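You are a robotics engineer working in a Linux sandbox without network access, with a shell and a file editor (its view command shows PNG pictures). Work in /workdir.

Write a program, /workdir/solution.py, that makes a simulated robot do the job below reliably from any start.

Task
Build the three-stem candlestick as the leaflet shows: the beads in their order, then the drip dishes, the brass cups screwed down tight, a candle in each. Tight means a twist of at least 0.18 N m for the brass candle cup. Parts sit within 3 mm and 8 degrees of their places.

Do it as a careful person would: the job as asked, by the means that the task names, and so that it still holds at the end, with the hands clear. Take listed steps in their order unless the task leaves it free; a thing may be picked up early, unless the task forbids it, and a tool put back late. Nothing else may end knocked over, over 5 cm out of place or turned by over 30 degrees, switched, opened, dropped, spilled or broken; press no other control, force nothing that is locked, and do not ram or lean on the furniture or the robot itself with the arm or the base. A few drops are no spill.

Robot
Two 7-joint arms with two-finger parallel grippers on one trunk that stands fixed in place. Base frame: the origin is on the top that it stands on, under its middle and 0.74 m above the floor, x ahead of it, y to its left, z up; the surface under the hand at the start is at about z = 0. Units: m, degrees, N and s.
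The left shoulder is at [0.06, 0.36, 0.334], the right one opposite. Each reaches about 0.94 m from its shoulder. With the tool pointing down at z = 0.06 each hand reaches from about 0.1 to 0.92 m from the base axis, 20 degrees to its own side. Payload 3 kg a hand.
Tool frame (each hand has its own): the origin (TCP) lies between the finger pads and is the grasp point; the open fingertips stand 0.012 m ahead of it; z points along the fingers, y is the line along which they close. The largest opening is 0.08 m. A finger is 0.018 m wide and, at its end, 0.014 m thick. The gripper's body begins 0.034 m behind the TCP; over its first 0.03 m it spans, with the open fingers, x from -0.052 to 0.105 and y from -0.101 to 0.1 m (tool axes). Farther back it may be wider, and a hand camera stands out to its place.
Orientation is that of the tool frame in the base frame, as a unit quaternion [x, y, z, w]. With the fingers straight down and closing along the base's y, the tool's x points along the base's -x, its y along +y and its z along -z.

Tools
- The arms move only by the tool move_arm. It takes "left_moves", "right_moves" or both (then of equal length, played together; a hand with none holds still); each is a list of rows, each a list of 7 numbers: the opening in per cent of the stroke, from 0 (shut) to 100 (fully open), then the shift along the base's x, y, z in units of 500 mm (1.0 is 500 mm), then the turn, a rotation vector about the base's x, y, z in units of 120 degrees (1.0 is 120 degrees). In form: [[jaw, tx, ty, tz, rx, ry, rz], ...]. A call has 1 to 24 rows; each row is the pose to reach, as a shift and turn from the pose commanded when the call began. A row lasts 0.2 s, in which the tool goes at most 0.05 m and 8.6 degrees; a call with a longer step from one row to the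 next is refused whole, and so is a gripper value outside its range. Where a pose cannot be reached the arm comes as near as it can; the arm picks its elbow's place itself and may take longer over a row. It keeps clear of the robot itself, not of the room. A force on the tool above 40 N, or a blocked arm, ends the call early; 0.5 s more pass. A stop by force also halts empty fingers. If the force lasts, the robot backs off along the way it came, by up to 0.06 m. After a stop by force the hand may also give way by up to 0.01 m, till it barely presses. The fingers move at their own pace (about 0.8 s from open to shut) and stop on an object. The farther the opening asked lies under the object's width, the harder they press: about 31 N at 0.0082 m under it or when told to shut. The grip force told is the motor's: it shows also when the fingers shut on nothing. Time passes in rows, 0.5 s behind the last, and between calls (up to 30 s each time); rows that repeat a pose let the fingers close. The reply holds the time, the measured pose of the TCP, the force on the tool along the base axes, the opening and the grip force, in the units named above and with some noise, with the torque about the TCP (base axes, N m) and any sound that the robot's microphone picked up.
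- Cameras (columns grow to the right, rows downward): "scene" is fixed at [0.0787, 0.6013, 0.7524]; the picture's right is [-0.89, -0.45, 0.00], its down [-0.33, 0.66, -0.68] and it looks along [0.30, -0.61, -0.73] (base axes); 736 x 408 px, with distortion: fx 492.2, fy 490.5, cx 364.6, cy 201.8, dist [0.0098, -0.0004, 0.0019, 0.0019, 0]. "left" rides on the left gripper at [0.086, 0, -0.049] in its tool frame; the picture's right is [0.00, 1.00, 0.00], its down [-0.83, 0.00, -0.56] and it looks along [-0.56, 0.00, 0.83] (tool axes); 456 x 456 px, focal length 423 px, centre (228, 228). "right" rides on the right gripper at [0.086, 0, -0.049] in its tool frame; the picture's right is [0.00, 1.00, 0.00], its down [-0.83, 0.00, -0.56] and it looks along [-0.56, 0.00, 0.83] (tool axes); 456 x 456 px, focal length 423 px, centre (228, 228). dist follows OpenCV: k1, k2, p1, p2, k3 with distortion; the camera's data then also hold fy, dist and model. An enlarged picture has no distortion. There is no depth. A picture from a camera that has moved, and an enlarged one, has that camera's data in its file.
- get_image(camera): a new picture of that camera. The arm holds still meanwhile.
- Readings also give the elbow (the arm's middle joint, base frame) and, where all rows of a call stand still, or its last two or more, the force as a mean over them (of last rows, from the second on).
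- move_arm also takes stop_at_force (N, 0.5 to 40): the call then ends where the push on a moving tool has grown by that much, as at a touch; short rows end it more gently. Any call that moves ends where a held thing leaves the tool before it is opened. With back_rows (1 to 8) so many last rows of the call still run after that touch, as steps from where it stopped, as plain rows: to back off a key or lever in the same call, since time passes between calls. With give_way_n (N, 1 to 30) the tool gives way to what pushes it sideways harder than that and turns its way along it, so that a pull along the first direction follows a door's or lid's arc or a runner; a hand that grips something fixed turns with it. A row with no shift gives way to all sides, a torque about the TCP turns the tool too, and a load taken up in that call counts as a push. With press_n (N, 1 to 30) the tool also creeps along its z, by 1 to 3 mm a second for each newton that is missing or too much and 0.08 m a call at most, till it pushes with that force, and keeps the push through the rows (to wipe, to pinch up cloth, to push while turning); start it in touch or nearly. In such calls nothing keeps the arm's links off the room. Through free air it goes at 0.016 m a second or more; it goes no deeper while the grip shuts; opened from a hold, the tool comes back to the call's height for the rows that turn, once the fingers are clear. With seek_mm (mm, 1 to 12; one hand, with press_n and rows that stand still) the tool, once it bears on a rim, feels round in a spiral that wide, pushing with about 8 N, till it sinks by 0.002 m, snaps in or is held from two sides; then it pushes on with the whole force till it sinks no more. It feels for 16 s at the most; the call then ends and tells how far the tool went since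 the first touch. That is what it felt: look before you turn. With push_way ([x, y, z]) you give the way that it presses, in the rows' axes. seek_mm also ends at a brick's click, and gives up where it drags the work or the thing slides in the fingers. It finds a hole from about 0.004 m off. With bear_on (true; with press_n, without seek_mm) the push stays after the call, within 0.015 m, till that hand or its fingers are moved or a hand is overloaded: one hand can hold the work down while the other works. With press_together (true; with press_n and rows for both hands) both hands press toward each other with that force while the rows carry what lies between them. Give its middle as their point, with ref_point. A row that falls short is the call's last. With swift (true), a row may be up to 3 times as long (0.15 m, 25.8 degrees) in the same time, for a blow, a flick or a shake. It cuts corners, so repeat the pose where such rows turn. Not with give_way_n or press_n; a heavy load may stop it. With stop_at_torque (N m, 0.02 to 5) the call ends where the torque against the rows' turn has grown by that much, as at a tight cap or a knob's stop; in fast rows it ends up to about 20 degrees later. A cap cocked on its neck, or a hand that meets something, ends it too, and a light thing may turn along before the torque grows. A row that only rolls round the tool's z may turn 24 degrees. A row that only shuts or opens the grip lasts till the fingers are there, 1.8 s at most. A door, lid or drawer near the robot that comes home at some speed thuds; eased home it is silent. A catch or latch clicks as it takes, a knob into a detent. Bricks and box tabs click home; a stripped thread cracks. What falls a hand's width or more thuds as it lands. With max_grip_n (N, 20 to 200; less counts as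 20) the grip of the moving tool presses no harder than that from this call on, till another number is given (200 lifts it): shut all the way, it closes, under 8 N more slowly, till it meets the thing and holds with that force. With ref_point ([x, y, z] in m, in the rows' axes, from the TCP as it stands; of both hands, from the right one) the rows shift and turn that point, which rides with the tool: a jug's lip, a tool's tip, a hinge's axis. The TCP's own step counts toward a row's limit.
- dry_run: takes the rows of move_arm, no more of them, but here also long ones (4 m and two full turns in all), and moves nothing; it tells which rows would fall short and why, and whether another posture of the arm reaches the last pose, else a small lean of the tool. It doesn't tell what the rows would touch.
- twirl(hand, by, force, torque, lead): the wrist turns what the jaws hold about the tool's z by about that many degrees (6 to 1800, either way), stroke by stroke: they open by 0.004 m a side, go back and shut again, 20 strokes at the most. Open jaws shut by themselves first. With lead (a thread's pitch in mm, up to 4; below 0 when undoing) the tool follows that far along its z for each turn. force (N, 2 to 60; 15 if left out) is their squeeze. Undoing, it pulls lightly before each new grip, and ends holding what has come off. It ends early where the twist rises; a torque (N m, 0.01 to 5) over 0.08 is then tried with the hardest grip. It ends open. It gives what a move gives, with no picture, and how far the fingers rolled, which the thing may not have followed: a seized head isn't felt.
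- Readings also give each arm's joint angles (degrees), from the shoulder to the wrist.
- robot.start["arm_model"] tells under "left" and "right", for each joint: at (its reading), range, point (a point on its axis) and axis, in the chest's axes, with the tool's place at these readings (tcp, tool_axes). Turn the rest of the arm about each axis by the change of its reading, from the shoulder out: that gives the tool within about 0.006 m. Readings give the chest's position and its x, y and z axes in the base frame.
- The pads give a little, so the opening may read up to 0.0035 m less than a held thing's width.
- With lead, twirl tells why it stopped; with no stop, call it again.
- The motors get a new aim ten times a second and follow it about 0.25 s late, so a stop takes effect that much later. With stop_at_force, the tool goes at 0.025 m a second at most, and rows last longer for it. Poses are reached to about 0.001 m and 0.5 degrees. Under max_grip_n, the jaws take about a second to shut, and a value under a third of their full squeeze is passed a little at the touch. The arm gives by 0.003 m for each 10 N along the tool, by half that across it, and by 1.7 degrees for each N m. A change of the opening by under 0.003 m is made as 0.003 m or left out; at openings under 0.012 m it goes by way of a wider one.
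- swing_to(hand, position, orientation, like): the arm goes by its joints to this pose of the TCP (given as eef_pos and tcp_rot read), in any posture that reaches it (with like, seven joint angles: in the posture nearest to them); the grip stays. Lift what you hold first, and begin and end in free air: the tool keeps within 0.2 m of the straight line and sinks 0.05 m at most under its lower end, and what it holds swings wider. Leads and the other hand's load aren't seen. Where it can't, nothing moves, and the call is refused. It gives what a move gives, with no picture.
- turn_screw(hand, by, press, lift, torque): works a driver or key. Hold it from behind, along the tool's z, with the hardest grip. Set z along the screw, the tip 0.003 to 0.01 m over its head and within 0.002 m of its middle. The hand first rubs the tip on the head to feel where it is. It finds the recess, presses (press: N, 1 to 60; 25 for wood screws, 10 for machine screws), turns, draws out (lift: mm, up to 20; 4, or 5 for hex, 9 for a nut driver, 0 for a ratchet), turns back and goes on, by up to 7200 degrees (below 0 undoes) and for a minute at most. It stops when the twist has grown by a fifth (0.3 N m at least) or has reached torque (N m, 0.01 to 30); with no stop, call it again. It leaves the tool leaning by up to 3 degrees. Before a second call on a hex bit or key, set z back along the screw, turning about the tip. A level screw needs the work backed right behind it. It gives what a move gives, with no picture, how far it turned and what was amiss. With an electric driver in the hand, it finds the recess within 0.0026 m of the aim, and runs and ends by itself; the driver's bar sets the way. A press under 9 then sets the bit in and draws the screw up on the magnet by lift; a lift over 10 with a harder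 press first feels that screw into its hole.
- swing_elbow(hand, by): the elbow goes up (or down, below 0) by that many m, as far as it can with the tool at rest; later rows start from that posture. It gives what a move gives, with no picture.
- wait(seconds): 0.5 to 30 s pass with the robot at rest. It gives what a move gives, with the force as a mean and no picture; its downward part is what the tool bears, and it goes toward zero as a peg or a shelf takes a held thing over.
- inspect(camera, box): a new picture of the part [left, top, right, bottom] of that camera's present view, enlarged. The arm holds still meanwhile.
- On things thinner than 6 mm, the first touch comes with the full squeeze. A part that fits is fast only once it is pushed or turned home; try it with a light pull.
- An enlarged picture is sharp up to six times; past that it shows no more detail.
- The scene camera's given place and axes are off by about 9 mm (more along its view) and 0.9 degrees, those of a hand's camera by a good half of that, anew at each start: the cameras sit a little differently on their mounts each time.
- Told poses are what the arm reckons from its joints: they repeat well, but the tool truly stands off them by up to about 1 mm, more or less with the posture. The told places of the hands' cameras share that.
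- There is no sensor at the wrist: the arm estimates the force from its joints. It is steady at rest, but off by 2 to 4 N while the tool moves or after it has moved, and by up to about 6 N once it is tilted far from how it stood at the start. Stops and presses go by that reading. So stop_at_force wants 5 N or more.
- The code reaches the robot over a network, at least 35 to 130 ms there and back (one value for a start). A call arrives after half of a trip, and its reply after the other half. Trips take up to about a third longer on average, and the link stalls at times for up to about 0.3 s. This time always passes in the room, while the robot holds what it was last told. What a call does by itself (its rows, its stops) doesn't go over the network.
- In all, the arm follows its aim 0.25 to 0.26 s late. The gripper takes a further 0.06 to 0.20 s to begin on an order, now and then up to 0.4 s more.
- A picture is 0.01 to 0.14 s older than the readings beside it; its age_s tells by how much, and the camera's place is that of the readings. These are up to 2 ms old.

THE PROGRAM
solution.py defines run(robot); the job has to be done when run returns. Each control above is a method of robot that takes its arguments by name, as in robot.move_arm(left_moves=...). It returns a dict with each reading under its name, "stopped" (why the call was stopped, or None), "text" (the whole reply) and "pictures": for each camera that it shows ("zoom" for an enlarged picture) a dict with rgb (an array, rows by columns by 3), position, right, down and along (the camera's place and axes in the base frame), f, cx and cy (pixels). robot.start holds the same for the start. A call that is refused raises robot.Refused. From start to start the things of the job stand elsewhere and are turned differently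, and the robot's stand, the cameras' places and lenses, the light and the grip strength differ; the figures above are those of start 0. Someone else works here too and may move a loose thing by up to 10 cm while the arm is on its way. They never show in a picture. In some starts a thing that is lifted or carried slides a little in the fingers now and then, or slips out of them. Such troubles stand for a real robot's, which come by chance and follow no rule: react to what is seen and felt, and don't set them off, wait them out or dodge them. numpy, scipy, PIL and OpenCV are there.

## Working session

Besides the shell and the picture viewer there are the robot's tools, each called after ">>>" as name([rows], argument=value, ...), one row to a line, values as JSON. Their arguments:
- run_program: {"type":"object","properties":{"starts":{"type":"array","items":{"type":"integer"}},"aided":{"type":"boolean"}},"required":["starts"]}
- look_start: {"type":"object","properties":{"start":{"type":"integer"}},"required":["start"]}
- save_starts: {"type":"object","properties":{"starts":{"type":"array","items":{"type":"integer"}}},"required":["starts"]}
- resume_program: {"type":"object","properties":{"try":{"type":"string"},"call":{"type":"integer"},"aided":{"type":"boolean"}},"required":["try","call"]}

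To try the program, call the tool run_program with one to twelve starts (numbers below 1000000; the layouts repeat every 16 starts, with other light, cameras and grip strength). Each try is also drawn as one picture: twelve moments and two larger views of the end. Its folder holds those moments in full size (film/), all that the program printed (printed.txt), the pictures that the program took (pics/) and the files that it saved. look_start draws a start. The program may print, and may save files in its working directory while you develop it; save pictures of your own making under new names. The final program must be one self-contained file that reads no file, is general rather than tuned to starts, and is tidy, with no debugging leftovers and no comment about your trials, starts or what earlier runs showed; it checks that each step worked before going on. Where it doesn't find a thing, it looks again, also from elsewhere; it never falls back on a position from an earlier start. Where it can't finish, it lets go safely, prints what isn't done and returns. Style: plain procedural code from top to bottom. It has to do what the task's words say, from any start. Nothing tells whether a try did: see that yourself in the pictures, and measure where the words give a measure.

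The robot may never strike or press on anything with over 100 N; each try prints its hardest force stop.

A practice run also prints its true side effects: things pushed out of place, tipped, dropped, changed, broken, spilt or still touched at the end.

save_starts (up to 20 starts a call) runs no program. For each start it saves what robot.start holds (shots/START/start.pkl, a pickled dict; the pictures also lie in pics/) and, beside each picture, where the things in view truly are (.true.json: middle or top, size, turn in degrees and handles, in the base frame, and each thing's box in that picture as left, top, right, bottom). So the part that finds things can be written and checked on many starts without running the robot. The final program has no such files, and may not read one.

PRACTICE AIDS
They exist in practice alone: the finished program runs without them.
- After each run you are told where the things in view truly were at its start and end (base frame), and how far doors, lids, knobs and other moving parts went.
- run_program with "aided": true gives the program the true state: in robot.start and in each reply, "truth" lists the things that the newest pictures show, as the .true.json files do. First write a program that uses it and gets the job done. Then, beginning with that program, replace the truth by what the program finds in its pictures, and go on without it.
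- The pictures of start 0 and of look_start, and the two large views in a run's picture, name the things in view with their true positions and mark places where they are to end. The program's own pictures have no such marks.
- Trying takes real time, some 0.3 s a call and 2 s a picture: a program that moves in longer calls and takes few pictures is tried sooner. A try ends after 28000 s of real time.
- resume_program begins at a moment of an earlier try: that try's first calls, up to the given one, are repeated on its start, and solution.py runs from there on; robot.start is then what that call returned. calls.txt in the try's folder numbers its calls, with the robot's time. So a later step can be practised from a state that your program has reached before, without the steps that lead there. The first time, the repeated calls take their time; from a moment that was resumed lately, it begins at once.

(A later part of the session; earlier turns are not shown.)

```bash
cd /workdir && grep -v candidate runs/020_start1/printed.txt | cut -c1-220 | grep -v "end \|crown" | head -330
```

```text
   [28] outline 0.25290000438690186
   [28] outline 0.22709999978542328
   [61] outline 0.22869999706745148
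   [61] outline 0.2289000004529953
   [117]      off truth [1.1, -0.4, 0.0] true tilt 0
   [117] study right blue [0.4861, 0.0536, 0.028] [0.0, 0.0, 1.0] 0.6605 False
   [122]      off truth [0.9, -0.1, 0.0] true tilt 0
   [122] study right blue [0.4859, 0.0539, 0.028] [0.0, 0.0, 1.0] 0.6265 True
   [127]      off truth [0.7, -0.6, 0.0] true tilt 0
   [127] study right dish [0.2227, 0.0664, 0.02] [0.0, 0.0, 1.0] 0.9806 False
   [132]      off truth [1.0, -0.1, 0.0] true tilt 0
   [132] study right dish [0.223, 0.0669, 0.02] [0.0, 0.0, 1.0] 0.9148 True
   [137]      off truth [1.7, -3.6, 3.1] true tilt 90
   [137] study right cup [0.1727, 0.1264, 0.0171] [0.6081, 0.5899, 0.5313] 0.2508 False
   [142]      off truth [1.1, -0.3, -0.6] true tilt 90
   [142] study right cup [0.1721, 0.1297, 0.0134] [-0.3725, -0.928, 0.0] 0.4343 True
   [146]      off truth [1.0, 0.2, 0.0] true tilt 0
   [146] study right purple [0.393, 0.1322, 0.028] [0.0, 0.0, 1.0] 0.8661 False
   [151]      off truth [0.8, 0.2, 0.0] true tilt 0
   [151] study right purple [0.3928, 0.1322, 0.028] [0.0, 0.0, 1.0] 0.9099 True
   [155]      off truth [0.8, 0.3, -0.6] true tilt 90
   [155] study right cup [0.2818, 0.1953, 0.0254] [0.7622, 0.6473, 0.0] 0.3716 False
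   [160]      off truth [0.9, 0.2, -0.6] true tilt 90
   [160] study right cup [0.2819, 0.1952, 0.0254] [0.7691, 0.6392, 0.0] 0.604 True
   [164]      off truth [1.3, -0.0, -0.6] true tilt 90
   [164] study right cup [0.2313, 0.202, 0.0254] [0.9996, -0.0265, 0.0] 0.7837 False
   [167]      off truth [1.3, -0.0, -0.6] true tilt 90
   [167] study right cup [0.2313, 0.202, 0.0254] [0.9993, -0.0361, 0.0] 0.5928 True
   [171]      off truth [1.4, -0.2, 0.0] true tilt 0
   [171] study right orange [0.3764, 0.2198, 0.023] [0.0, 0.0, 1.0] 0.844 False
   [177]      off truth [0.9, 0.3, 0.0] true tilt 0
   [177] study right orange [0.3759, 0.2203, 0.023] [0.0, 0.0, 1.0] 0.7386 True
   [180]      off truth [0.1, -0.1, 0.0] true tilt 0
   [180] study right green [0.4381, 0.2459, 0.029] [0.0, 0.0, 1.0] 0.8617 False
   [185]      off truth [0.5, 0.1, 0.0] true tilt 0
   [185] study right green [0.4385, 0.2461, 0.029] [0.0, 0.0, 1.0] 0.7717 True
   [202]      off truth [-1.0, -1.2, 0.0] true tilt 0
   [202] study left yellow [0.351, -0.3562, 0.027] [0.0, 0.0, 1.0] 0.9461 False
   [208]      off truth [-0.9, -1.0, 0.0] true tilt 0
   [208] study left yellow [0.3511, -0.356, 0.027] [0.0, 0.0, 1.0] 0.9213 True
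   [212]      off truth [-1.4, -0.9, 0.0] true tilt 0
   [212] study left candle [0.2786, -0.3259, 0.053] [0.0, 0.0, 1.0] 0.5004 False
   [218]      off truth [-1.1, -1.0, 0.0] true tilt 0
   [218] study left candle [0.2789, -0.326, 0.053] [0.0, 0.0, 1.0] 0.4975 True
   [221]      off truth [-1.2, -1.2, 0.0] true tilt 0
   [221] study left candle [0.2788, -0.2762, 0.053] [0.0, 0.0, 1.0] 0.3987 False
   [226]      off truth [-1.2, -1.1, 0.0] true tilt 0
   [226] study left candle [0.2788, -0.2761, 0.053] [0.0, 0.0, 1.0] 0.4491 True
   [229]      off truth [-1.0, -1.1, 0.0] true tilt 0
   [229] study left green [0.375, -0.2441, 0.029] [0.0, 0.0, 1.0] 0.7675 False
   [234]      off truth [-0.9, -1.1, 0.0] true tilt 0
   [234] study left green [0.3751, -0.2441, 0.029] [0.0, 0.0, 1.0] 0.7817 True
   [237]      off truth [-1.1, -1.1, 0.0] true tilt 0
   [237] study left candle [0.2789, -0.2261, 0.053] [0.0, 0.0, 1.0] 0.4773 False
   [242]      off truth [-1.1, -1.2, 0.0] true tilt 0
   [242] study left candle [0.2789, -0.2262, 0.053] [0.0, 0.0, 1.0] 0.4873 True
   [246]      off truth [-1.1, -1.5, 0.0] true tilt 0
   [246] study left dish [0.2159, -0.1585, 0.02] [0.0, 0.0, 1.0] 0.7641 False
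   [250]      off truth [-1.1, -1.4, 0.0] true tilt 0
   [250] study left dish [0.2159, -0.1584, 0.02] [0.0, 0.0, 1.0] 0.8616 True
   [255]      off truth [-1.3, -1.3, 0.0] true tilt 0
   [255] study left blue [0.4817, -0.0953, 0.028] [0.0, 0.0, 1.0] 0.6823 False
   [260]      off truth [-1.3, -1.1, 0.0] true tilt 0
   [260] study left blue [0.4817, -0.0951, 0.028] [0.0, 0.0, 1.0] 0.6351 True
   [265]      off truth [-0.8, -1.2, 0.0] true tilt 0
   [265] study left dish [0.2692, -0.0512, 0.02] [0.0, 0.0, 1.0] 0.9103 False
   [270]      off truth [-0.9, -1.2, 0.0] true tilt 0
   [270] study left dish [0.2691, -0.0512, 0.02] [0.0, 0.0, 1.0] 0.9493 True
   [270] plan green [0.3751, -0.2441, 0.029] [0.0, 0.0, 1.0] left 0.0 0.0695 0
   [276] last look green [-0.4, -0.0, -0.0] 0.6731 0.775
   [276]      off truth [-1.3, -1.1, -0.0] true tilt 0
   [282] grip 0.0349 [-0.5, -0.1, 0.4]
   [282] in hand green [0.9, 0.0, -1.5] -0.063 0.3601
   [282]      truth in hand [2.3, 0.1, -0.4] tilt 0 expected 0.162
   [288] in hand green [0.8, -0.0, -1.7] -0.0405 0.4594
   [288]      truth in hand [2.2, -0.0, -0.4] tilt 0 expected 0.1147
   [294] put on green 0.0505 0.0505 None [0.8, 0.1, 0.3]
   [298] seated green [-2.1, -0.7, 1.1] 0.6747 0.9177
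   [298]      off truth [-1.2, -0.6, 1.1] true tilt 0
   [298] plan green [0.4385, 0.2461, 0.029] [0.0, 0.0, 1.0] left 0.0 0.1086 2
   [305] last look green [-1.7, -1.2, 0.0] 0.9638 0.8277
   [305]      off truth [-1.2, -1.1, 0.0] true tilt 0
   [310] grip 0.0353 [-0.4, -0.1, -0.1]
   [310] in hand green [2.0, 0.0, -1.9] -0.2182 0.405
   [310]      truth in hand [2.0, -0.3, 0.1] tilt 0 expected 0.2562
   [316] in hand green [1.2, 0.0, -1.3] -0.1038 0.4011
   [316]      truth in hand [1.8, 0.2, -0.4] tilt 0 expected 0.0
   [322] put on green 0.0503 0.0505 None [0.1, 0.2, 1.4]
   [326] seated green [-2.1, -1.1, 0.3] 0.7198 0.8504
   [326]      off truth [-0.7, -1.1, 0.3] true tilt 0
   [326] plan purple [0.3928, 0.1322, 0.028] [0.0, 0.0, 1.0] left 0.0 0.0903 1
   [333] last look purple [-2.0, -1.5, 0.0] 0.2316 0.8043
   [333]      off truth [-1.2, -1.3, 0.0] true tilt 0
   [339] grip 0.0436 [-0.2, 0.3, -0.3]
   [339] in hand purple [0.9, -0.0, -0.4] -0.0872 0.4448
   [339]      truth in hand [2.0, -0.5, 0.3] tilt 0 expected 0.1146
   [346] in hand purple [0.1, 0.0, -0.1] -0.0595 0.3943
   [346]      truth in hand [2.1, -0.2, 0.2] tilt 0 expected 0.3623
   [353] put on purple 0.0491 0.0495 None [2.0, 1.2, 1.3]
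   [357] seated purple [-0.1, -0.8, 3.2] 0.6781 0.7585
   [357]      off truth [1.1, -0.7, 3.2] true tilt 0
   [357] plan blue [0.4817, -0.0951, 0.028] [0.0, 0.0, 1.0] left 0.0 0.8308 0
   [367] last look blue [0.9, 0.1, -0.0] 0.2709 0.5065
   [367]      off truth [-0.5, -0.9, -0.0] true tilt 0
   [372] grip 0.0403 [0.0, 0.8, 0.3]
   [372] in hand blue [3.3, 0.0, -4.1] 0.0159 0.308
   [372]      truth in hand [-0.5, 0.1, -0.3] tilt 0 expected 0.2562
   [380] in hand blue [-1.2, -0.0, -1.9] 0.0229 0.3024
   [380]      truth in hand [-0.1, 0.2, -0.7] tilt 0 expected 0.1621
   [386] put on blue 0.0354 0.046 stopped in row 18 (left hand): the force on the tool changed by as much as was asked; the commanded pose now lies on the row's line, as far along as the tool got [2.6, 3.4, -0.3]
blue on stem 0: the blue part did not go onto its stem
   [393] in hand blue [-0.5, 0.0, -2.1] 0.0138 0.3761
   [393]      truth in hand [-0.9, -0.2, -0.3] tilt 2 expected 0.2293
   [398] set down None [0.3, -0.6, -0.2]
   [436]      off truth [-0.9, -0.7, 0.0] true tilt 0
   [436] study left blue [0.4291, -0.2737, 0.028] [0.0, 0.0, 1.0] 0.7199 False
   [442]      off truth [-1.0, -0.6, 0.0] true tilt 0
   [442] study left blue [0.429, -0.2736, 0.028] [0.0, 0.0, 1.0] 0.6782 True
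   [442] plan blue [0.429, -0.2736, 0.028] [0.0, 0.0, 1.0] left 0.0 0.1177 0
   [450] last look blue [-0.3, -0.3, -0.0] 0.7617 0.6286
   [450]      off truth [-1.3, -0.9, -0.0] true tilt 0
   [455] grip 0.041 [0.6, -0.6, -0.2]
   [455] in hand blue [1.3, -0.0, -2.1] 0.0119 0.3449
   [455]      truth in hand [1.3, -0.1, 0.2] tilt 0 expected 0.1146
   [461] in hand blue [-0.6, 0.0, -0.5] 0.0022 0.3027
   [461]      truth in hand [1.3, -0.4, 0.2] tilt 0 expected 0.1145
   [467] put on blue 0.0459 0.046 None [2.9, 2.3, 2.4]
   [471] seated blue [-0.7, -2.1, -0.6] 0.8714 0.5921
   [471]      off truth [-1.1, -2.3, -0.6] true tilt 0
   [471] plan blue [0.4859, 0.0539, 0.028] [0.0, 0.0, 1.0] left 0.0 0.0864 2
   [477] last look blue [-1.5, -1.2, -0.0] 1.1251 0.4854
   [477]      off truth [-0.6, -1.3, -0.0] true tilt 0
   [483] grip 0.041 [-0.2, 0.3, -0.3]
   [483] in hand blue [1.7, -0.0, -1.3] 0.0038 0.3361
   [483]      truth in hand [0.8, -0.2, 0.3] tilt 0 expected 0.1146
blue on stem 2: stopped while lifting a part: stopped in row 4 (left hand): the held thing left the tool; the commanded pose is now the measured one
   [528]      off truth [0.6, 0.1, 0.0] true tilt 0
   [528] study right blue [0.4866, 0.0551, 0.028] [0.0, 0.0, 1.0] 0.5447 False
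   [534]      off truth [0.8, 0.3, 0.0] true tilt 0
   [534] study right blue [0.4868, 0.0553, 0.028] [0.0, 0.0, 1.0] 0.4985 True
   [534] plan blue [0.4868, 0.0553, 0.028] [0.0, 0.0, 1.0] right 0.0 0.0849 2
   [545] last look blue [0.2, 1.1, -0.0] 0.7369 0.416
   [545]      off truth [1.0, 1.4, -0.0] true tilt 0
   [551] grip 0.0403 [-0.3, 0.1, -0.2]
   [551] in hand blue [0.4, 0.0, 0.4] -0.0399 0.3279
   [551]      truth in hand [1.4, 0.2, 0.2] tilt 0 expected 0.4582
   [560] in hand blue [2.0, 0.0, -1.1] 0.0231 0.195
   [560]      truth in hand [0.2, 0.1, 0.1] tilt 4 expected 0.162
   [565] put on blue 0.0216 0.046 stopped in row 13 (right hand): the force on the tool changed by as much as was asked; the commanded pose now lies on the row's line, as far along as the tool got [-2.3, -0.1, -0.7]
blue on stem 2: the blue part did not go onto its stem
   [571] in hand blue [-0.4, 0.0, -0.6] 0.002 0.136
   [571]      truth in hand [-0.2, 0.0, -0.7] tilt 4 expected 0.1146
   [577] set down stopped in row 11 (right hand): the force on the tool changed by as much as was asked; the commanded pose now lies on the row's line, as far along as the tool got [-0.0, 0.3, 0.7]
   [682]      off truth [-0.6, -0.7, 0.0] true tilt 0
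   [682] study left blue [0.4284, -0.2737, 0.028] [0.0, 0.0, 1.0] 0.6853 False
   [686]      off truth [-0.7, -0.6, 0.0] true tilt 0
   [686] study left blue [0.4283, -0.2736, 0.028] [0.0, 0.0, 1.0] 0.6715 True
   [698]      off truth [-0.1331, 0.6067, 0.008] true tilt 0
   [698] study left dish [0.0889, 0.6737, 0.028] [0.0222, 0.9168, -0.3987] -0.092 False
   [704]      off truth [-0.1311, 0.6055, 0.0043] true tilt 0
   [704] study left dish [0.0909, 0.6725, 0.0243] [0.017, 0.9123, -0.4093] -0.1228 False
   [704] plan blue [0.4283, -0.2736, 0.028] [0.0, 0.0, 1.0] left 0.0 0.12 2
   [719] last look blue [0.0, -0.6, -0.0] 0.5705 0.6396
   [719]      off truth [-0.6, -1.2, -0.0] true tilt 0
   [725] grip 0.041 [-0.0, -0.1, 0.3]
   [725] in hand blue [0.8, 0.0, -1.6] 0.0175 0.3509
   [725]      truth in hand [2.1, -0.7, -0.3] tilt 0 expected 0.3623
   [733] in hand blue [0.8, 0.0, -1.9] 0.023 0.3423
   [733]      truth in hand [1.6, 0.0, -0.6] tilt 0 expected 0.2562
   [739] put on blue 0.0459 0.046 None [1.3, 0.2, 0.9]
   [743] seated blue [-3.2, -2.9, -0.4] 0.6265 0.598
   [743]      off truth [-1.2, -1.2, -0.4] true tilt 0
   [743] plan yellow [0.3511, -0.356, 0.027] [0.0, 0.0, 1.0] left 0.0 0.0989 1
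   [751] last look yellow [-0.5, 0.2, 0.0] 1.3557 0.8996
   [751]      off truth [-1.4, -0.8, 0.0] true tilt 0
   [756] grip 0.0295 [0.4, -0.2, 0.4]
   [756] in hand yellow [1.1, 0.0, -1.4] 0.1159 0.5478
   [756]      truth in hand [-0.0, -0.1, -0.4] tilt 0 expected 0.2561
   [763] in hand yellow [-1.3, 0.0, -1.5] 0.0391 0.5218
   [763]      truth in hand [-0.4, -0.2, -0.1] tilt 1 expected 0.2562
   [766] put on yellow 0.0016 0.0485 stopped in row 6 (left hand): the force on the tool changed by as much as was asked; the commanded pose now lies on the row's line, as far along as the tool got [3.4, -0.1, 1.0]
yellow on stem 1: the yellow part did not go onto its stem
   [774] in hand yellow [-0.1, 0.0, -2.4] -0.0737 0.5319
   [774]      truth in hand [-0.4, -0.6, -0.9] tilt 0 expected 0.2292
   [778] set down None [-0.0, 0.1, -0.3]
   [816]      off truth [-1.1, -1.2, 0.0] true tilt 0
   [816] study left yellow [0.4089, -0.2732, 0.027] [0.0, 0.0, 1.0] 1.0276 False
   [822]      off truth [-1.1, -1.1, 0.0] true tilt 0
   [822] study left yellow [0.4089, -0.2731, 0.027] [0.0, 0.0, 1.0] 0.9685 True
   [825]      off truth [0.267, -0.093, 0.0081] true tilt 0
   [825] study left dish [0.537, -0.143, 0.0281] [-0.9368, -0.0377, -0.3478] 0.0949 False
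   [831]      off truth [0.2739, -0.0926, -0.0059] true tilt 0
   [831] study left dish [0.5439, -0.1426, 0.0141] [0.9851, 0.0535, 0.1632] 0.1106 False
   [839]      off truth [0.2744, -0.0921, -0.0025] true tilt 0
   [839] study left dish [0.5444, -0.1421, 0.0175] [0.9855, 0.0607, 0.1587] 0.0336 False
   [839] plan yellow [0.4089, -0.2731, 0.027] [0.0, 0.0, 1.0] left 0.0 0.0703 1
   [848] last look yellow [-0.5, -0.5, 0.0] 1.173 0.938
   [848]      off truth [-1.5, -1.7, 0.0] true tilt 0
   [853] grip 0.0295 [-0.2, 0.5, 0.6]
   [853] in hand yellow [1.4, 0.0, -1.4] 0.1717 0.6663
   [853]      truth in hand [2.3, 0.4, -0.6] tilt 0 expected 0.0
   [860] in hand yellow [0.7, 0.0, -1.4] 0.1093 0.6233
   [860]      truth in hand [2.3, -0.1, -0.2] tilt 0 expected 0.162
   [867] put on yellow 0.0486 0.0485 None [1.2, 0.1, 0.6]
   [871] seated yellow [-0.1, -1.1, 0.6] 0.4724 0.9754
   [871]      off truth [-1.4, -0.7, 0.6] true tilt 0
   [871] plan orange [0.3759, 0.2203, 0.023] [0.0, 0.0, 1.0] left 0.0 0.291 1
   [878] last look orange [-1.8, -1.2, 0.0] 1.5422 0.7157
   [878]      off truth [-0.9, -1.0, 0.0] true tilt 0
   [884] grip 0.049 [0.6, -0.1, 0.2]
   [884] in hand orange [0.2, 0.0, -1.5] 0.1043 0.6163
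   [884]      truth in hand [0.3, 0.2, -0.2] tilt 0 expected 0.2563
   [891] in hand orange [-0.9, -0.0, -1.0] 0.0179 0.6191
   [891]      truth in hand [0.1, 0.3, -0.2] tilt 0 expected 0.3436
   [896] put on orange 0.0016 0.036 stopped in row 6 (left hand): the force on the tool changed by as much as was asked; the commanded pose now lies on the row's line, as far along as the tool got [2.1, 0.0, 0.7]
orange on stem 1: the orange part did not go onto its stem
   [902] in hand orange [-0.5, -0.0, -0.7] 0.036 0.6235
   [902]      truth in hand [0.3, 0.1, 0.3] tilt 0 expected 0.1146
   [907] set down None [0.3, 0.6, -0.3]
   [947]      off truth [-1.4, -1.1, 0.0] true tilt 0
   [947] study left orange [0.4096, -0.2721, 0.023] [0.0, 0.0, 1.0] 0.7939 False
   [953]      off truth [-1.5, -1.1, 0.0] true tilt 0
   [953] study left orange [0.4095, -0.2721, 0.023] [0.0, 0.0, 1.0] 0.7384 True
   [953] plan orange [0.4095, -0.2721, 0.023] [0.0, 0.0, 1.0] left 0.0 0.0703 1
   [960] last look orange [-0.1, -0.0, 0.0] 1.6718 0.7104
   [960]      off truth [-1.6, -1.1, 0.0] true tilt 0
   [966] grip 0.0493 [-0.2, -1.1, 0.3]
   [966] in hand orange [0.7, -0.0, -1.2] 0.1013 0.6147
   [966]      truth in hand [0.8, -0.6, -0.3] tilt 0 expected 0.162
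   [972] in hand orange [-0.2, 0.0, -1.5] 0.046 0.6161
   [972]      truth in hand [0.8, 0.4, -0.6] tilt 0 expected 0.162
   [978] put on orange 0.0355 0.036 None [2.9, 1.1, 1.2]
   [982] seated orange [0.3, -1.0, 0.6] 0.5741 0.5784
   [982]      off truth [-1.4, -1.4, 0.6] true tilt 0
   [982] plan dish [0.2691, -0.0512, 0.02] [0.0, 0.0, 1.0] left 0.0 0.0633 0
   [991] last look dish [0.5, -0.2, 0.0] 0.2934 1.0278
   [991]      off truth [-0.5, -1.4, 0.0] true tilt 0
   [997] grip 0.0529 [-0.3, -0.1, 0.7]
   [997] in hand dish [0.9, 0.0, -1.1] 0.2431 0.8816
   [997]      truth in hand [1.0, 0.3, -0.7] tilt 0 expected 0.4723
   [1005] in hand dish [-1.2, -0.0, -0.5] -0.1373 0.8565
   [1005]      truth in hand [0.7, 0.4, -0.9] tilt 0 expected 0.2563
   [1009] put on dish 0.0141 0.014 None [1.0, 0.0, 0.4]
   [1012] seated dish [-0.6, -2.0, 0.2] 0.0343 1.0522
   [1012]      off truth [-1.2, -1.5, 0.2] true tilt 0
   [1012] plan dish [0.223, 0.0669, 0.02] [0.0, 0.0, 1.0] left 0.0 0.3887 2
   [1019] last look dish [-2.4, -1.0, -0.0] 0.3657 0.9134
   [1019]      off truth [-1.5, -1.1, -0.0] true tilt 0
   [1025] grip 0.0529 [0.1, -0.4, -0.2]
   [1025] in hand dish [-0.5, -0.0, -0.0] -0.2346 0.7928
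   [1025]      truth in hand [0.3, 0.1, 0.2] tilt 0 expected 0.162
   [1030] in hand dish [-1.2, 0.0, 0.4] -0.551 0.7756
   [1030]      truth in hand [0.8, -0.2, 0.0] tilt 0 expected 0.2563
   [1035] put on dish 0.0139 0.014 None [1.8, 0.4, 1.1]
   [1038] seated dish [-0.2, -2.0, 0.1] 0.198 0.9274
   [1038]      off truth [-0.9, -1.5, 0.1] true tilt 0
   [1038] plan dish [0.2159, -0.1584, 0.02] [0.0, 0.0, 1.0] left 0.0 0.4604 1
   [1044] last look dish [-0.6, 0.3, 0.0] 0.2452 0.8648
   [1044]      off truth [-1.7, -1.2, 0.0] true tilt 0
   [1050] grip 0.0533 [0.5, -0.2, -0.1]
   [1050] in hand dish [-0.8, 0.0, 0.2] -0.0917 0.6644
   [1050]      truth in hand [1.2, -0.0, 0.1] tilt 0 expected 0.3624
   [1056] in hand dish [-0.8, 0.0, -0.4] -0.2807 0.6945
   [1056]      truth in hand [1.0, -0.2, -0.3] tilt 0 expected 0.2562
   [1060] put on dish 0.0133 0.014 None [1.7, -0.1, 0.8]
   [1064] seated dish [-0.1, -1.2, 0.4] 0.4691 0.8257
   [1064]      off truth [-0.8, -0.7, 0.4] true tilt 0
   [1064] plan cup [0.1721, 0.1297, 0.0134] [-0.3725, -0.928, 0.0] left 64.0 1.571 None
   [1074] last look cup [-2.0, 0.6, 0.0] 1.5579 0.686
   [1074]      off truth [-0.9, 0.3, -0.6] true tilt 90
   [1079] grip 0.0277 [0.6, -0.1, 0.1]
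   [1079] in hand cup [0.4, 0.0, -1.4] 0.5834 1.0256
   [1079]      truth in hand [-0.6, 0.0, -0.8] tilt 90 expected 89.8314
   [1094] in hand cup [0.8, -0.0, 2.2] -3.4608 1.1514
   [1094]      truth in hand [-0.5, 0.1, 1.3] tilt 8 expected 3.7472
   [1098] set down stopped in row 10 (left hand): the force on the tool changed by as much as was asked; the commanded pose now lies on the row's line, as far along as the tool got [2.7, 2.6, 2.4]
   [1114]      off truth [0.2, -1.0, 0.0] true tilt 0
   [1114] study right cup [0.4552, 0.232, 0.029] [0.0, 0.0, 1.0] 0.5311 False
   [1119]      off truth [-0.4, 0.9, 0.0] true tilt 0
   [1119] study right cup [0.4546, 0.2339, 0.029] [0.0, 0.0, 1.0] 0.5313 True
   [1119] plan cup [0.4546, 0.2339, 0.029] [0.0, 0.0, 1.0] right 0.0 2.1075 0
   [1127] last look cup [0.7, -1.0, -0.0] 0.2115 0.7072
   [1127]      off truth [0.3, -0.1, -0.0] true tilt 0
   [1132] grip 0.0277 [0.3, 0.4, 0.1]
   [1132] in hand cup [-0.1, 0.0, -0.7] -0.3489 0.5286
   [1132]      truth in hand [-0.4, -0.2, -0.1] tilt 0 expected 0.2563
   [1138] in hand cup [-0.3, 0.0, -1.0] -0.2397 0.578
   [1138]      truth in hand [-0.1, 0.2, -0.5] tilt 0 expected 0.1146
   [1142] put on cup 0.001 0.008 stopped in row 5 (right hand): the force on the tool changed by as much as was asked; the commanded pose now lies on the row's line, as far along as the tool got [-2.4, -3.9, 2.4]
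cup on stem 0: the cup part did not go onto its stem
   [1150] in hand cup [-0.2, 0.0, -0.3] 0.0599 0.5064
   [1150]      truth in hand [-0.7, 0.3, -0.3] tilt 0 expected 0.3622
   [1155] set down None [0.3, -0.1, -0.3]
   [1188]      off truth [1.7, 0.6, 0.0] true tilt 0
   [1188] study right cup [0.3917, 0.1686, 0.029] [0.0, 0.0, 1.0] 0.6268 False
   [1194]      off truth [0.8, 0.7, 0.0] true tilt 0
   [1194] study right cup [0.3908, 0.1687, 0.029] [0.0, 0.0, 1.0] 0.5875 True
   [1194] plan cup [0.3908, 0.1687, 0.029] [0.0, 0.0, 1.0] right 0.0 2.0885 0
   [1201] last look cup [-0.5, -1.1, 0.0] 0.3119 0.6944
   [1201]      off truth [0.3, -0.4, 0.0] true tilt 0
   [1206] grip 0.0277 [-0.0, 0.3, 0.1]
   [1206] in hand cup [-0.3, 0.0, 0.2] 0.8792 0.5234
   [1206]      truth in hand [-0.5, -0.2, -0.1] tilt 0 expected 0.0
   [1214] in hand cup [-0.2, -0.0, -0.9] -0.5506 0.5896
   [1214]      truth in hand [-0.8, 0.2, -0.3] tilt 0 expected 0.1146
   [1218] put on cup 0.0036 0.008 stopped in row 6 (right hand): the force on the tool changed by as much as was asked; the commanded pose now lies on the row's line, as far along as the tool got [-1.1, -3.8, -6.1]
   [1219] first turn None [0.3855, -0.1393, 0.1458]
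   [1288] twirl None [0.3857, -0.1404, 0.1411] .3198, 0.6551]
chest position: [-0.0001, 0.0, 0.334]
chest axes: [[1.0, 0.0, 0.0], [0.0, 1.0, 0.0], [0.0, 0.0, 1.0]]
fingers rolled: 1060.0
strokes: 7
   [1323] twirl the twist at the wrist rose to the torque asked for [0.3855, -0.1401, 0.1402] xes: [[1.0, 0.0, 0.0], [0.0, 1.0, 0.0], [0.0, 0.0, 1.0]]
fingers rolled: 312.0
strokes: 4
stopped: the twist at the wrist rose to the torque asked for
   [1327] tighten -0.157 0.0514 [-4.0, -5.9, 9.8] [0.3857, -0.14, 0.1399]
   [1327]      truth [0.385, -0.14, 0.131] -103.0 0
   [1328] tighten -0.157 -0.0188 [-1.8, -3.3, 7.6] [0.3857, -0.1401, 0.1398]
   [1328]      truth [0.385, -0.14, 0.131] -104.0 0
   [1329] tighten -0.157 -0.0192 [-0.9, -7.0, 9.6] [0.3859, -0.14, 0.1395]
   [1329]      truth [0.385, -0.14, 0.131] -104.0 0
   [1329] tighten -0.157 -0.0089 [-1.1, -6.3, 9.4] [0.3857, -0.14, 0.1393]
   [1329]      truth [0.385, -0.14, 0.131] -104.0 0
   [1330] tighten -0.157 0.15 [-1.0, -4.9, 9.5] [0.3859, -0.14, 0.1392]
   [1330]      truth [0.385, -0.14, 0.131] -104.0 0
   [1334] seated cup [-2.5, 0.7, 0.9] 0.4847 0.6534
   [1334]      off truth [-0.4, 0.6, 0.9] true tilt 0
   [1338] plan cup [0.2819, 0.1952, 0.0254] [0.7691, 0.6392, 0.0] right -42.0 1.9362 None
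   [1346] last look cup [0.0, -2.1, -0.0] 0.7792 0.3648
```

View /workdir/runs/020_start1/film.png

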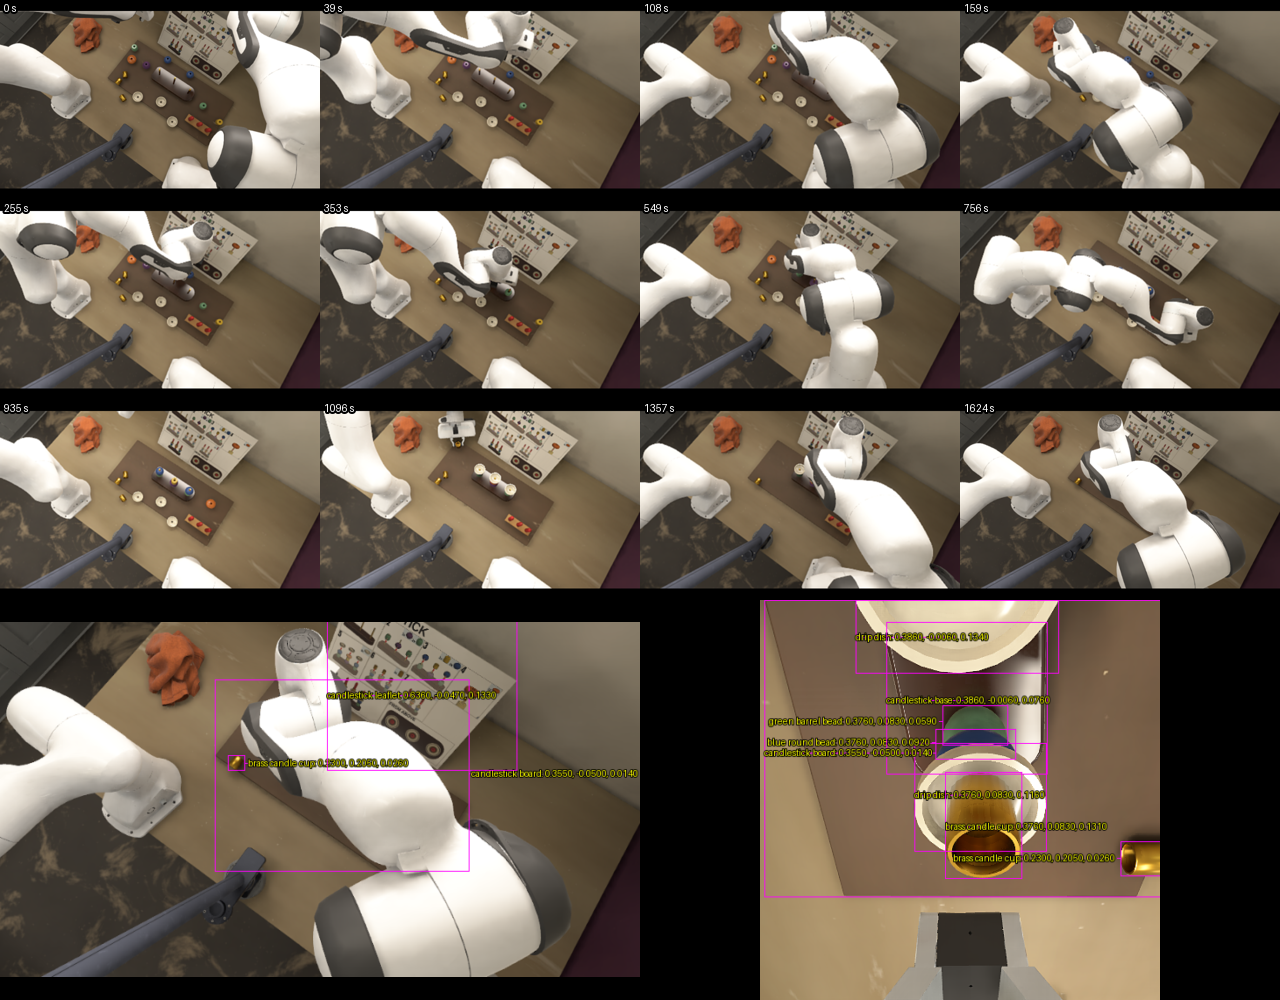

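```bash
cd /workdir && grep -v candidate runs/020_start1/printed.txt | cut -c1-200 | grep -v "end \|chest" | sed -n '/\[1338\]/,$p' | grep -v "^  File\|^    " | head -150; echo; grep crown runs/020_start1/printed.txt | awk '{print}' | sed -n '30,200p' | cut -c1-80 | paste - - 
```

```text
   [1338] crown 0 cup [-1.5, 0.6, 0.0] 0.697
   [1338] crown 2 tip [-1.7, 0.7, -0.0] 0.946
   [1338] crown 1 tip [0.1, 0.2, 0.0] 0.7435
   [1338] plan cup [0.2819, 0.1952, 0.0254] [0.7691, 0.6392, 0.0] right -42.0 1.9362 None
   [1346] last look cup [0.0, -2.1, -0.0] 0.7792 0.3648
   [1346]      off truth [-0.1, 0.0, -0.6] true tilt 90
   [1351] grip 0.0274 [-0.1, -0.1, -0.6]
   [1351] in hand cup [0.2, 0.0, 0.8] 2.2599 0.343
   [1351]      truth in hand [0.5, -0.1, 0.1] tilt 90 expected 90.0178
   [1362] in hand cup [-2.9, -0.0, 3.6] 0.7157 0.3728
   [1362]      truth in hand [0.2, 0.4, -0.6] tilt 2 expected 2.084
   [1367] set down stopped in row 11 (right hand): the force on the tool changed by as much as was asked; the commanded pose now lies on the row's line, as far along as the tool got [0.5, 0.2, 0.0]
   [1383]      off truth [-0.1, -3.5, 2.5] true tilt 0
   [1383] study left cup [0.4109, -0.2755, 0.0315] [-0.1196, 0.1871, 0.975] 0.6203 False
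   [1389]      off truth [-1.5, -1.4, 0.0] true tilt 0
   [1389] study left cup [0.4095, -0.2734, 0.029] [0.0, 0.0, 1.0] 0.6603 True
   [1389] plan cup [0.4095, -0.2734, 0.029] [0.0, 0.0, 1.0] left 0.0 2.0371 2
   [1395] last look cup [0.1, -0.7, 0.0] 0.6946 0.6778
   [1395]      off truth [-1.4, -2.1, 0.0] true tilt 0
   [1400] grip 0.0277 [0.6, -0.2, -0.1]
   [1400] in hand cup [-1.3, 0.0, 0.6] 1.3942 0.5979
   [1400]      truth in hand [1.5, -0.1, 0.1] tilt 0 expected 0.0
   [1407] in hand cup [2.2, 0.0, -0.5] 0.5734 0.5852
   [1407]      truth in hand [2.0, 0.2, 0.2] tilt 0 expected 0.0
   [1407] crown 2 tip [-1.3, -2.0, -0.0] 0.8492
   [1410] put on cup -0.0006 0.008 stopped in row 5 (left hand): the force on the tool changed by as much as was asked; the commanded pose now lies on the row's line, as far along as the tool got [2.5
cup on stem 2: the cup part did not go onto its stem
   [1417] in hand cup [1.5, 0.0, 0.3] 1.1586 0.6084
   [1417]      truth in hand [1.4, 0.0, 0.7] tilt 0 expected 0.2562
   [1422] set down stopped in row 12 (left hand): the force on the tool changed by as much as was asked; the commanded pose now lies on the row's line, as far along as the tool got [0.1, -0.0, 0.1]
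   [1429] crown 0 cup [-1.5, -3.2, 0.0] 0.674
   [1429] crown 2 tip [-1.7, -3.4, -0.0] 0.8385
   [1429] crown 1 tip [0.3, 0.2, 0.0] 0.6424
   [1465]      off truth [1.1, 1.3, 1.6] true tilt 0
   [1465] study right cup [0.4491, 0.1693, 0.0306] [0.0389, -0.1258, 0.9913] 0.5741 False
   [1470]      off truth [1.2, 0.5, 0.0] true tilt 0
   [1470] study right cup [0.4492, 0.1685, 0.029] [0.0, 0.0, 1.0] 0.6289 True
   [1470] plan cup [0.4492, 0.1685, 0.029] [0.0, 0.0, 1.0] right 0.0 2.0125 2
   [1478] last look cup [-0.4, -0.6, -0.0] 0.2734 0.6951
   [1478]      off truth [0.8, -0.1, -0.0] true tilt 0
   [1483] grip 0.0274 [0.5, 0.2, 0.8]
   [1483] in hand cup [-3.0, -0.0, -0.5] -2.0443 0.4387
   [1483]      truth in hand [-0.6, 0.6, -0.8] tilt 0 expected 0.1621
   [1490] in hand cup [-1.9, -0.0, -0.2] 0.2767 0.4546
   [1490]      truth in hand [-1.1, 0.6, -0.6] tilt 0 expected 0.2561
   [1490] crown 2 tip [1.3, 2.7, -0.0] 0.8506
   [1493] put on cup 0.0024 0.008 stopped in row 6 (right hand): the force on the tool changed by as much as was asked; the commanded pose now lies on the row's line, as far along as the tool got [1.6
   [1496] first turn None [0.3853, 0.0408, 0.145]
   [1558] twirl None [0.3854, 0.0397, 0.1407] 0.1799, 0.6071]
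fingers rolled: 910.0
strokes: 6
   [1602] twirl the twist at the wrist rose to the torque asked for [0.3852, 0.0407, 0.1388] xes: [[1.0, 0.0, 0.0], [0.0, 1.0, 0.0], [0.0, 0.0, 1.0]]
fingers rolled: 405.0
strokes: 5
stopped: the twist at the wrist rose to the torque asked for
   [1606] tighten -0.0621 0.2148 [-1.0, -2.4, 8.3] [0.385, 0.0411, 0.1386]
   [1606]      truth [0.385, 0.04, 0.131] 47.0 0
   [1607] tighten -0.0621 0.0951 [-1.0, -2.7, 8.4] [0.385, 0.0416, 0.1385]
   [1607]      truth [0.385, 0.04, 0.131] 47.0 0
   [1607] tighten -0.0621 0.0509 [-2.4, -2.1, 11.7] [0.385, 0.0419, 0.1383]
   [1607]      truth [0.385, 0.04, 0.131] 47.0 0
   [1608] tighten -0.0621 0.034 [0.2, 0.2, 8.8] [0.3851, 0.042, 0.1382]
   [1608]      truth [0.385, 0.04, 0.131] 46.0 0
   [1609] tighten -0.0621 0.1133 [0.0, -1.2, 10.1] [0.3852, 0.042, 0.138]
   [1609]      truth [0.385, 0.04, 0.131] 46.0 0
   [1610] tighten -0.0621 0.2325 [-0.3, -1.6, 9.7] [0.3854, 0.0419, 0.1379]
   [1610]      truth [0.385, 0.04, 0.131] 46.0 0
   [1611] tighten -0.0621 0.1423 [-1.6, -2.0, 9.2] [0.3855, 0.0417, 0.1377]
   [1611]      truth [0.385, 0.04, 0.131] 46.0 0
   [1611] tighten -0.0621 0.145 [-1.5, -2.9, 9.3] [0.3855, 0.0414, 0.1376]
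   [1611]      truth [0.385, 0.04, 0.131] 46.0 0
   [1612] tighten -0.0621 0.0485 [-3.6, -5.1, 11.3] [0.3856, 0.0417, 0.1376]
   [1612]      truth [0.385, 0.04, 0.131] 46.0 0
   [1613] tighten -0.0621 0.174 [-2.4, -2.6, 7.1] [0.3856, 0.0416, 0.1374]
   [1613]      truth [0.385, 0.04, 0.131] 46.0 0
   [1614] tighten -0.0621 0.0461 [-2.1, -2.9, 8.8] [0.3855, 0.0418, 0.1371]
   [1614]      truth [0.385, 0.04, 0.131] 46.0 0
   [1614] tighten -0.0621 -0.0225 [-2.0, -2.4, 9.2] [0.3855, 0.0417, 0.1369]
   [1614]      truth [0.385, 0.04, 0.131] 46.0 0
   [1615] tighten -0.0621 0.0366 [-2.9, -3.3, 10.7] [0.3855, 0.0415, 0.1367]
   [1615]      truth [0.385, 0.04, 0.131] 46.0 0
   [1616] tighten -0.0621 0.0698 [-0.9, -3.9, 8.2] [0.3857, 0.0419, 0.1366]
   [1616]      truth [0.385, 0.04, 0.131] 46.0 0
   [1617] tighten -0.0621 0.1788 [-3.1, -3.4, 11.4] [0.3858, 0.042, 0.1366]
   [1617]      truth [0.385, 0.04, 0.131] 45.0 0
   [1618] tighten -0.0621 0.2221 [-1.8, -3.4, 8.9] [0.3858, 0.042, 0.1366]
   [1618]      truth [0.385, 0.04, 0.131] 43.0 0
   [1618] tighten -0.0621 0.064 [-1.6, -6.8, 11.9] [0.3859, 0.042, 0.1366]
   [1618]      truth [0.385, 0.04, 0.131] 41.0 0
   [1619] tighten -0.0621 0.237 [-0.7, -5.7, 9.7] [0.386, 0.042, 0.1366]
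   [1619]      truth [0.385, 0.04, 0.131] 39.0 0
   [1620] tighten -0.0621 0.1047 [2.9, -4.2, 8.0] [0.3863, 0.0423, 0.1366]
   [1620]      truth [0.385, 0.04, 0.131] 39.0 0
   [1621] tighten -0.0621 0.1528 [2.7, -4.5, 9.8] [0.3866, 0.0425, 0.1366]
   [1621]      truth [0.385, 0.04, 0.131] 38.0 0
cup on stem 2: the cup does not get tight
Traceback (most recent call last):
<run_path>.Setback: the cup does not get tight

During handling of the above exception, another exception occurred:

Traceback (most recent call last):
<run_path>.Setback: the right arm was stopped on its way: stopped (right hand): the held thing left the tool; the commanded pose is now the measured one

   [109] crown 2 tip [-0.1, -0.4, -0.0] 0.7157	   [113] crown 0 tip [0.1, -0.0, -0.0] 0.7918
   [113] crown 1 tip [0.0, 0.0, -0.0] 0.7526	   [113] crown 2 tip [0.2, -0.1, -0.0] 0.7076
   [288] crown 0 tip [-2.5, -1.6, 0.0] 0.7131	   [316] crown 2 tip [-2.6, -1.4, 0.0] 0.7006
   [346] crown 1 tip [-2.6, -1.3, 0.0] 0.6798	   [380] crown 0 tip [-2.3, -1.6, -0.0] 0.6756
   [405] crown 0 tip [-2.4, -0.1, 0.0] 0.6097	   [405] crown 2 tip [-2.7, -0.3, -0.0] 0.7864
   [405] crown 1 tip [0.0, -0.2, -0.0] 0.7984	   [461] crown 0 tip [0.0, -1.5, 0.0] 0.6754
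   [491] crown 0 tip [-0.3, -1.5, -0.0] 0.7104	   [491] crown 2 tip [-0.5, -1.4, -0.0] 0.5055
   [491] crown 1 tip [0.1, 0.0, -0.0] 0.6469	   [560] crown 2 tip [3.0, 1.3, -0.0] 0.6955
   [583] crown 0 tip [3.6, 2.4, -0.0] 0.9147	   [583] crown 2 tip [3.9, 2.3, -0.0] 0.6172
   [583] crown 1 tip [-0.0, -0.1, -0.0] 0.793	   [733] crown 2 tip [-3.6, -2.1, 0.0] 0.6612
   [763] crown 1 tip [-3.9, -2.2, 0.0] 0.6904	   [786] crown 0 tip [-3.3, -1.1, -0.0] 0.8107
   [786] crown 2 tip [-3.3, -1.5, -0.0] 0.9792	   [786] crown 1 tip [0.2, -0.2, -0.0] 0.7969
   [860] crown 1 tip [-0.3, -0.9, 0.0] 0.7021	   [891] crown 1 tip [-0.4, -0.8, -0.0] 0.5615
   [915] crown 0 tip [-0.3, 0.2, -0.0] 0.8377	   [915] crown 2 tip [-0.4, -0.1, -0.0] 1.0054
   [915] crown 1 tip [0.2, -0.3, -0.0] 0.3143	   [972] crown 1 tip [-0.0, -0.9, -0.0] 0.5543
   [1005] crown 0 tip [0.2, -1.2, -0.0] 0.9216	   [1030] crown 2 tip [0.2, -0.9, -0.0] 0.8628
   [1056] crown 1 tip [-0.1, -0.8, -0.0] 0.8322	   [1138] crown 0 tip [2.3, 1.1, -0.0] 0.8515
   [1162] crown 0 tip [3.8, 0.5, 0.0] 0.9034	   [1162] crown 2 tip [4.0, 0.3, -0.0] 0.9343
   [1162] crown 1 tip [-0.4, -0.6, 0.0] 0.579	   [1214] crown 0 tip [-1.6, 0.8, -0.0] 0.8352
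   [1338] crown 0 cup [-1.5, 0.6, 0.0] 0.697	   [1338] crown 2 tip [-1.7, 0.7, -0.0] 0.946
   [1338] crown 1 tip [0.1, 0.2, 0.0] 0.7435	   [1407] crown 2 tip [-1.3, -2.0, -0.0] 0.8492
   [1429] crown 0 cup [-1.5, -3.2, 0.0] 0.674	   [1429] crown 2 tip [-1.7, -3.4, -0.0] 0.8385
   [1429] crown 1 tip [0.3, 0.2, 0.0] 0.6424	   [1490] crown 2 tip [1.3, 2.7, -0.0] 0.8506
```

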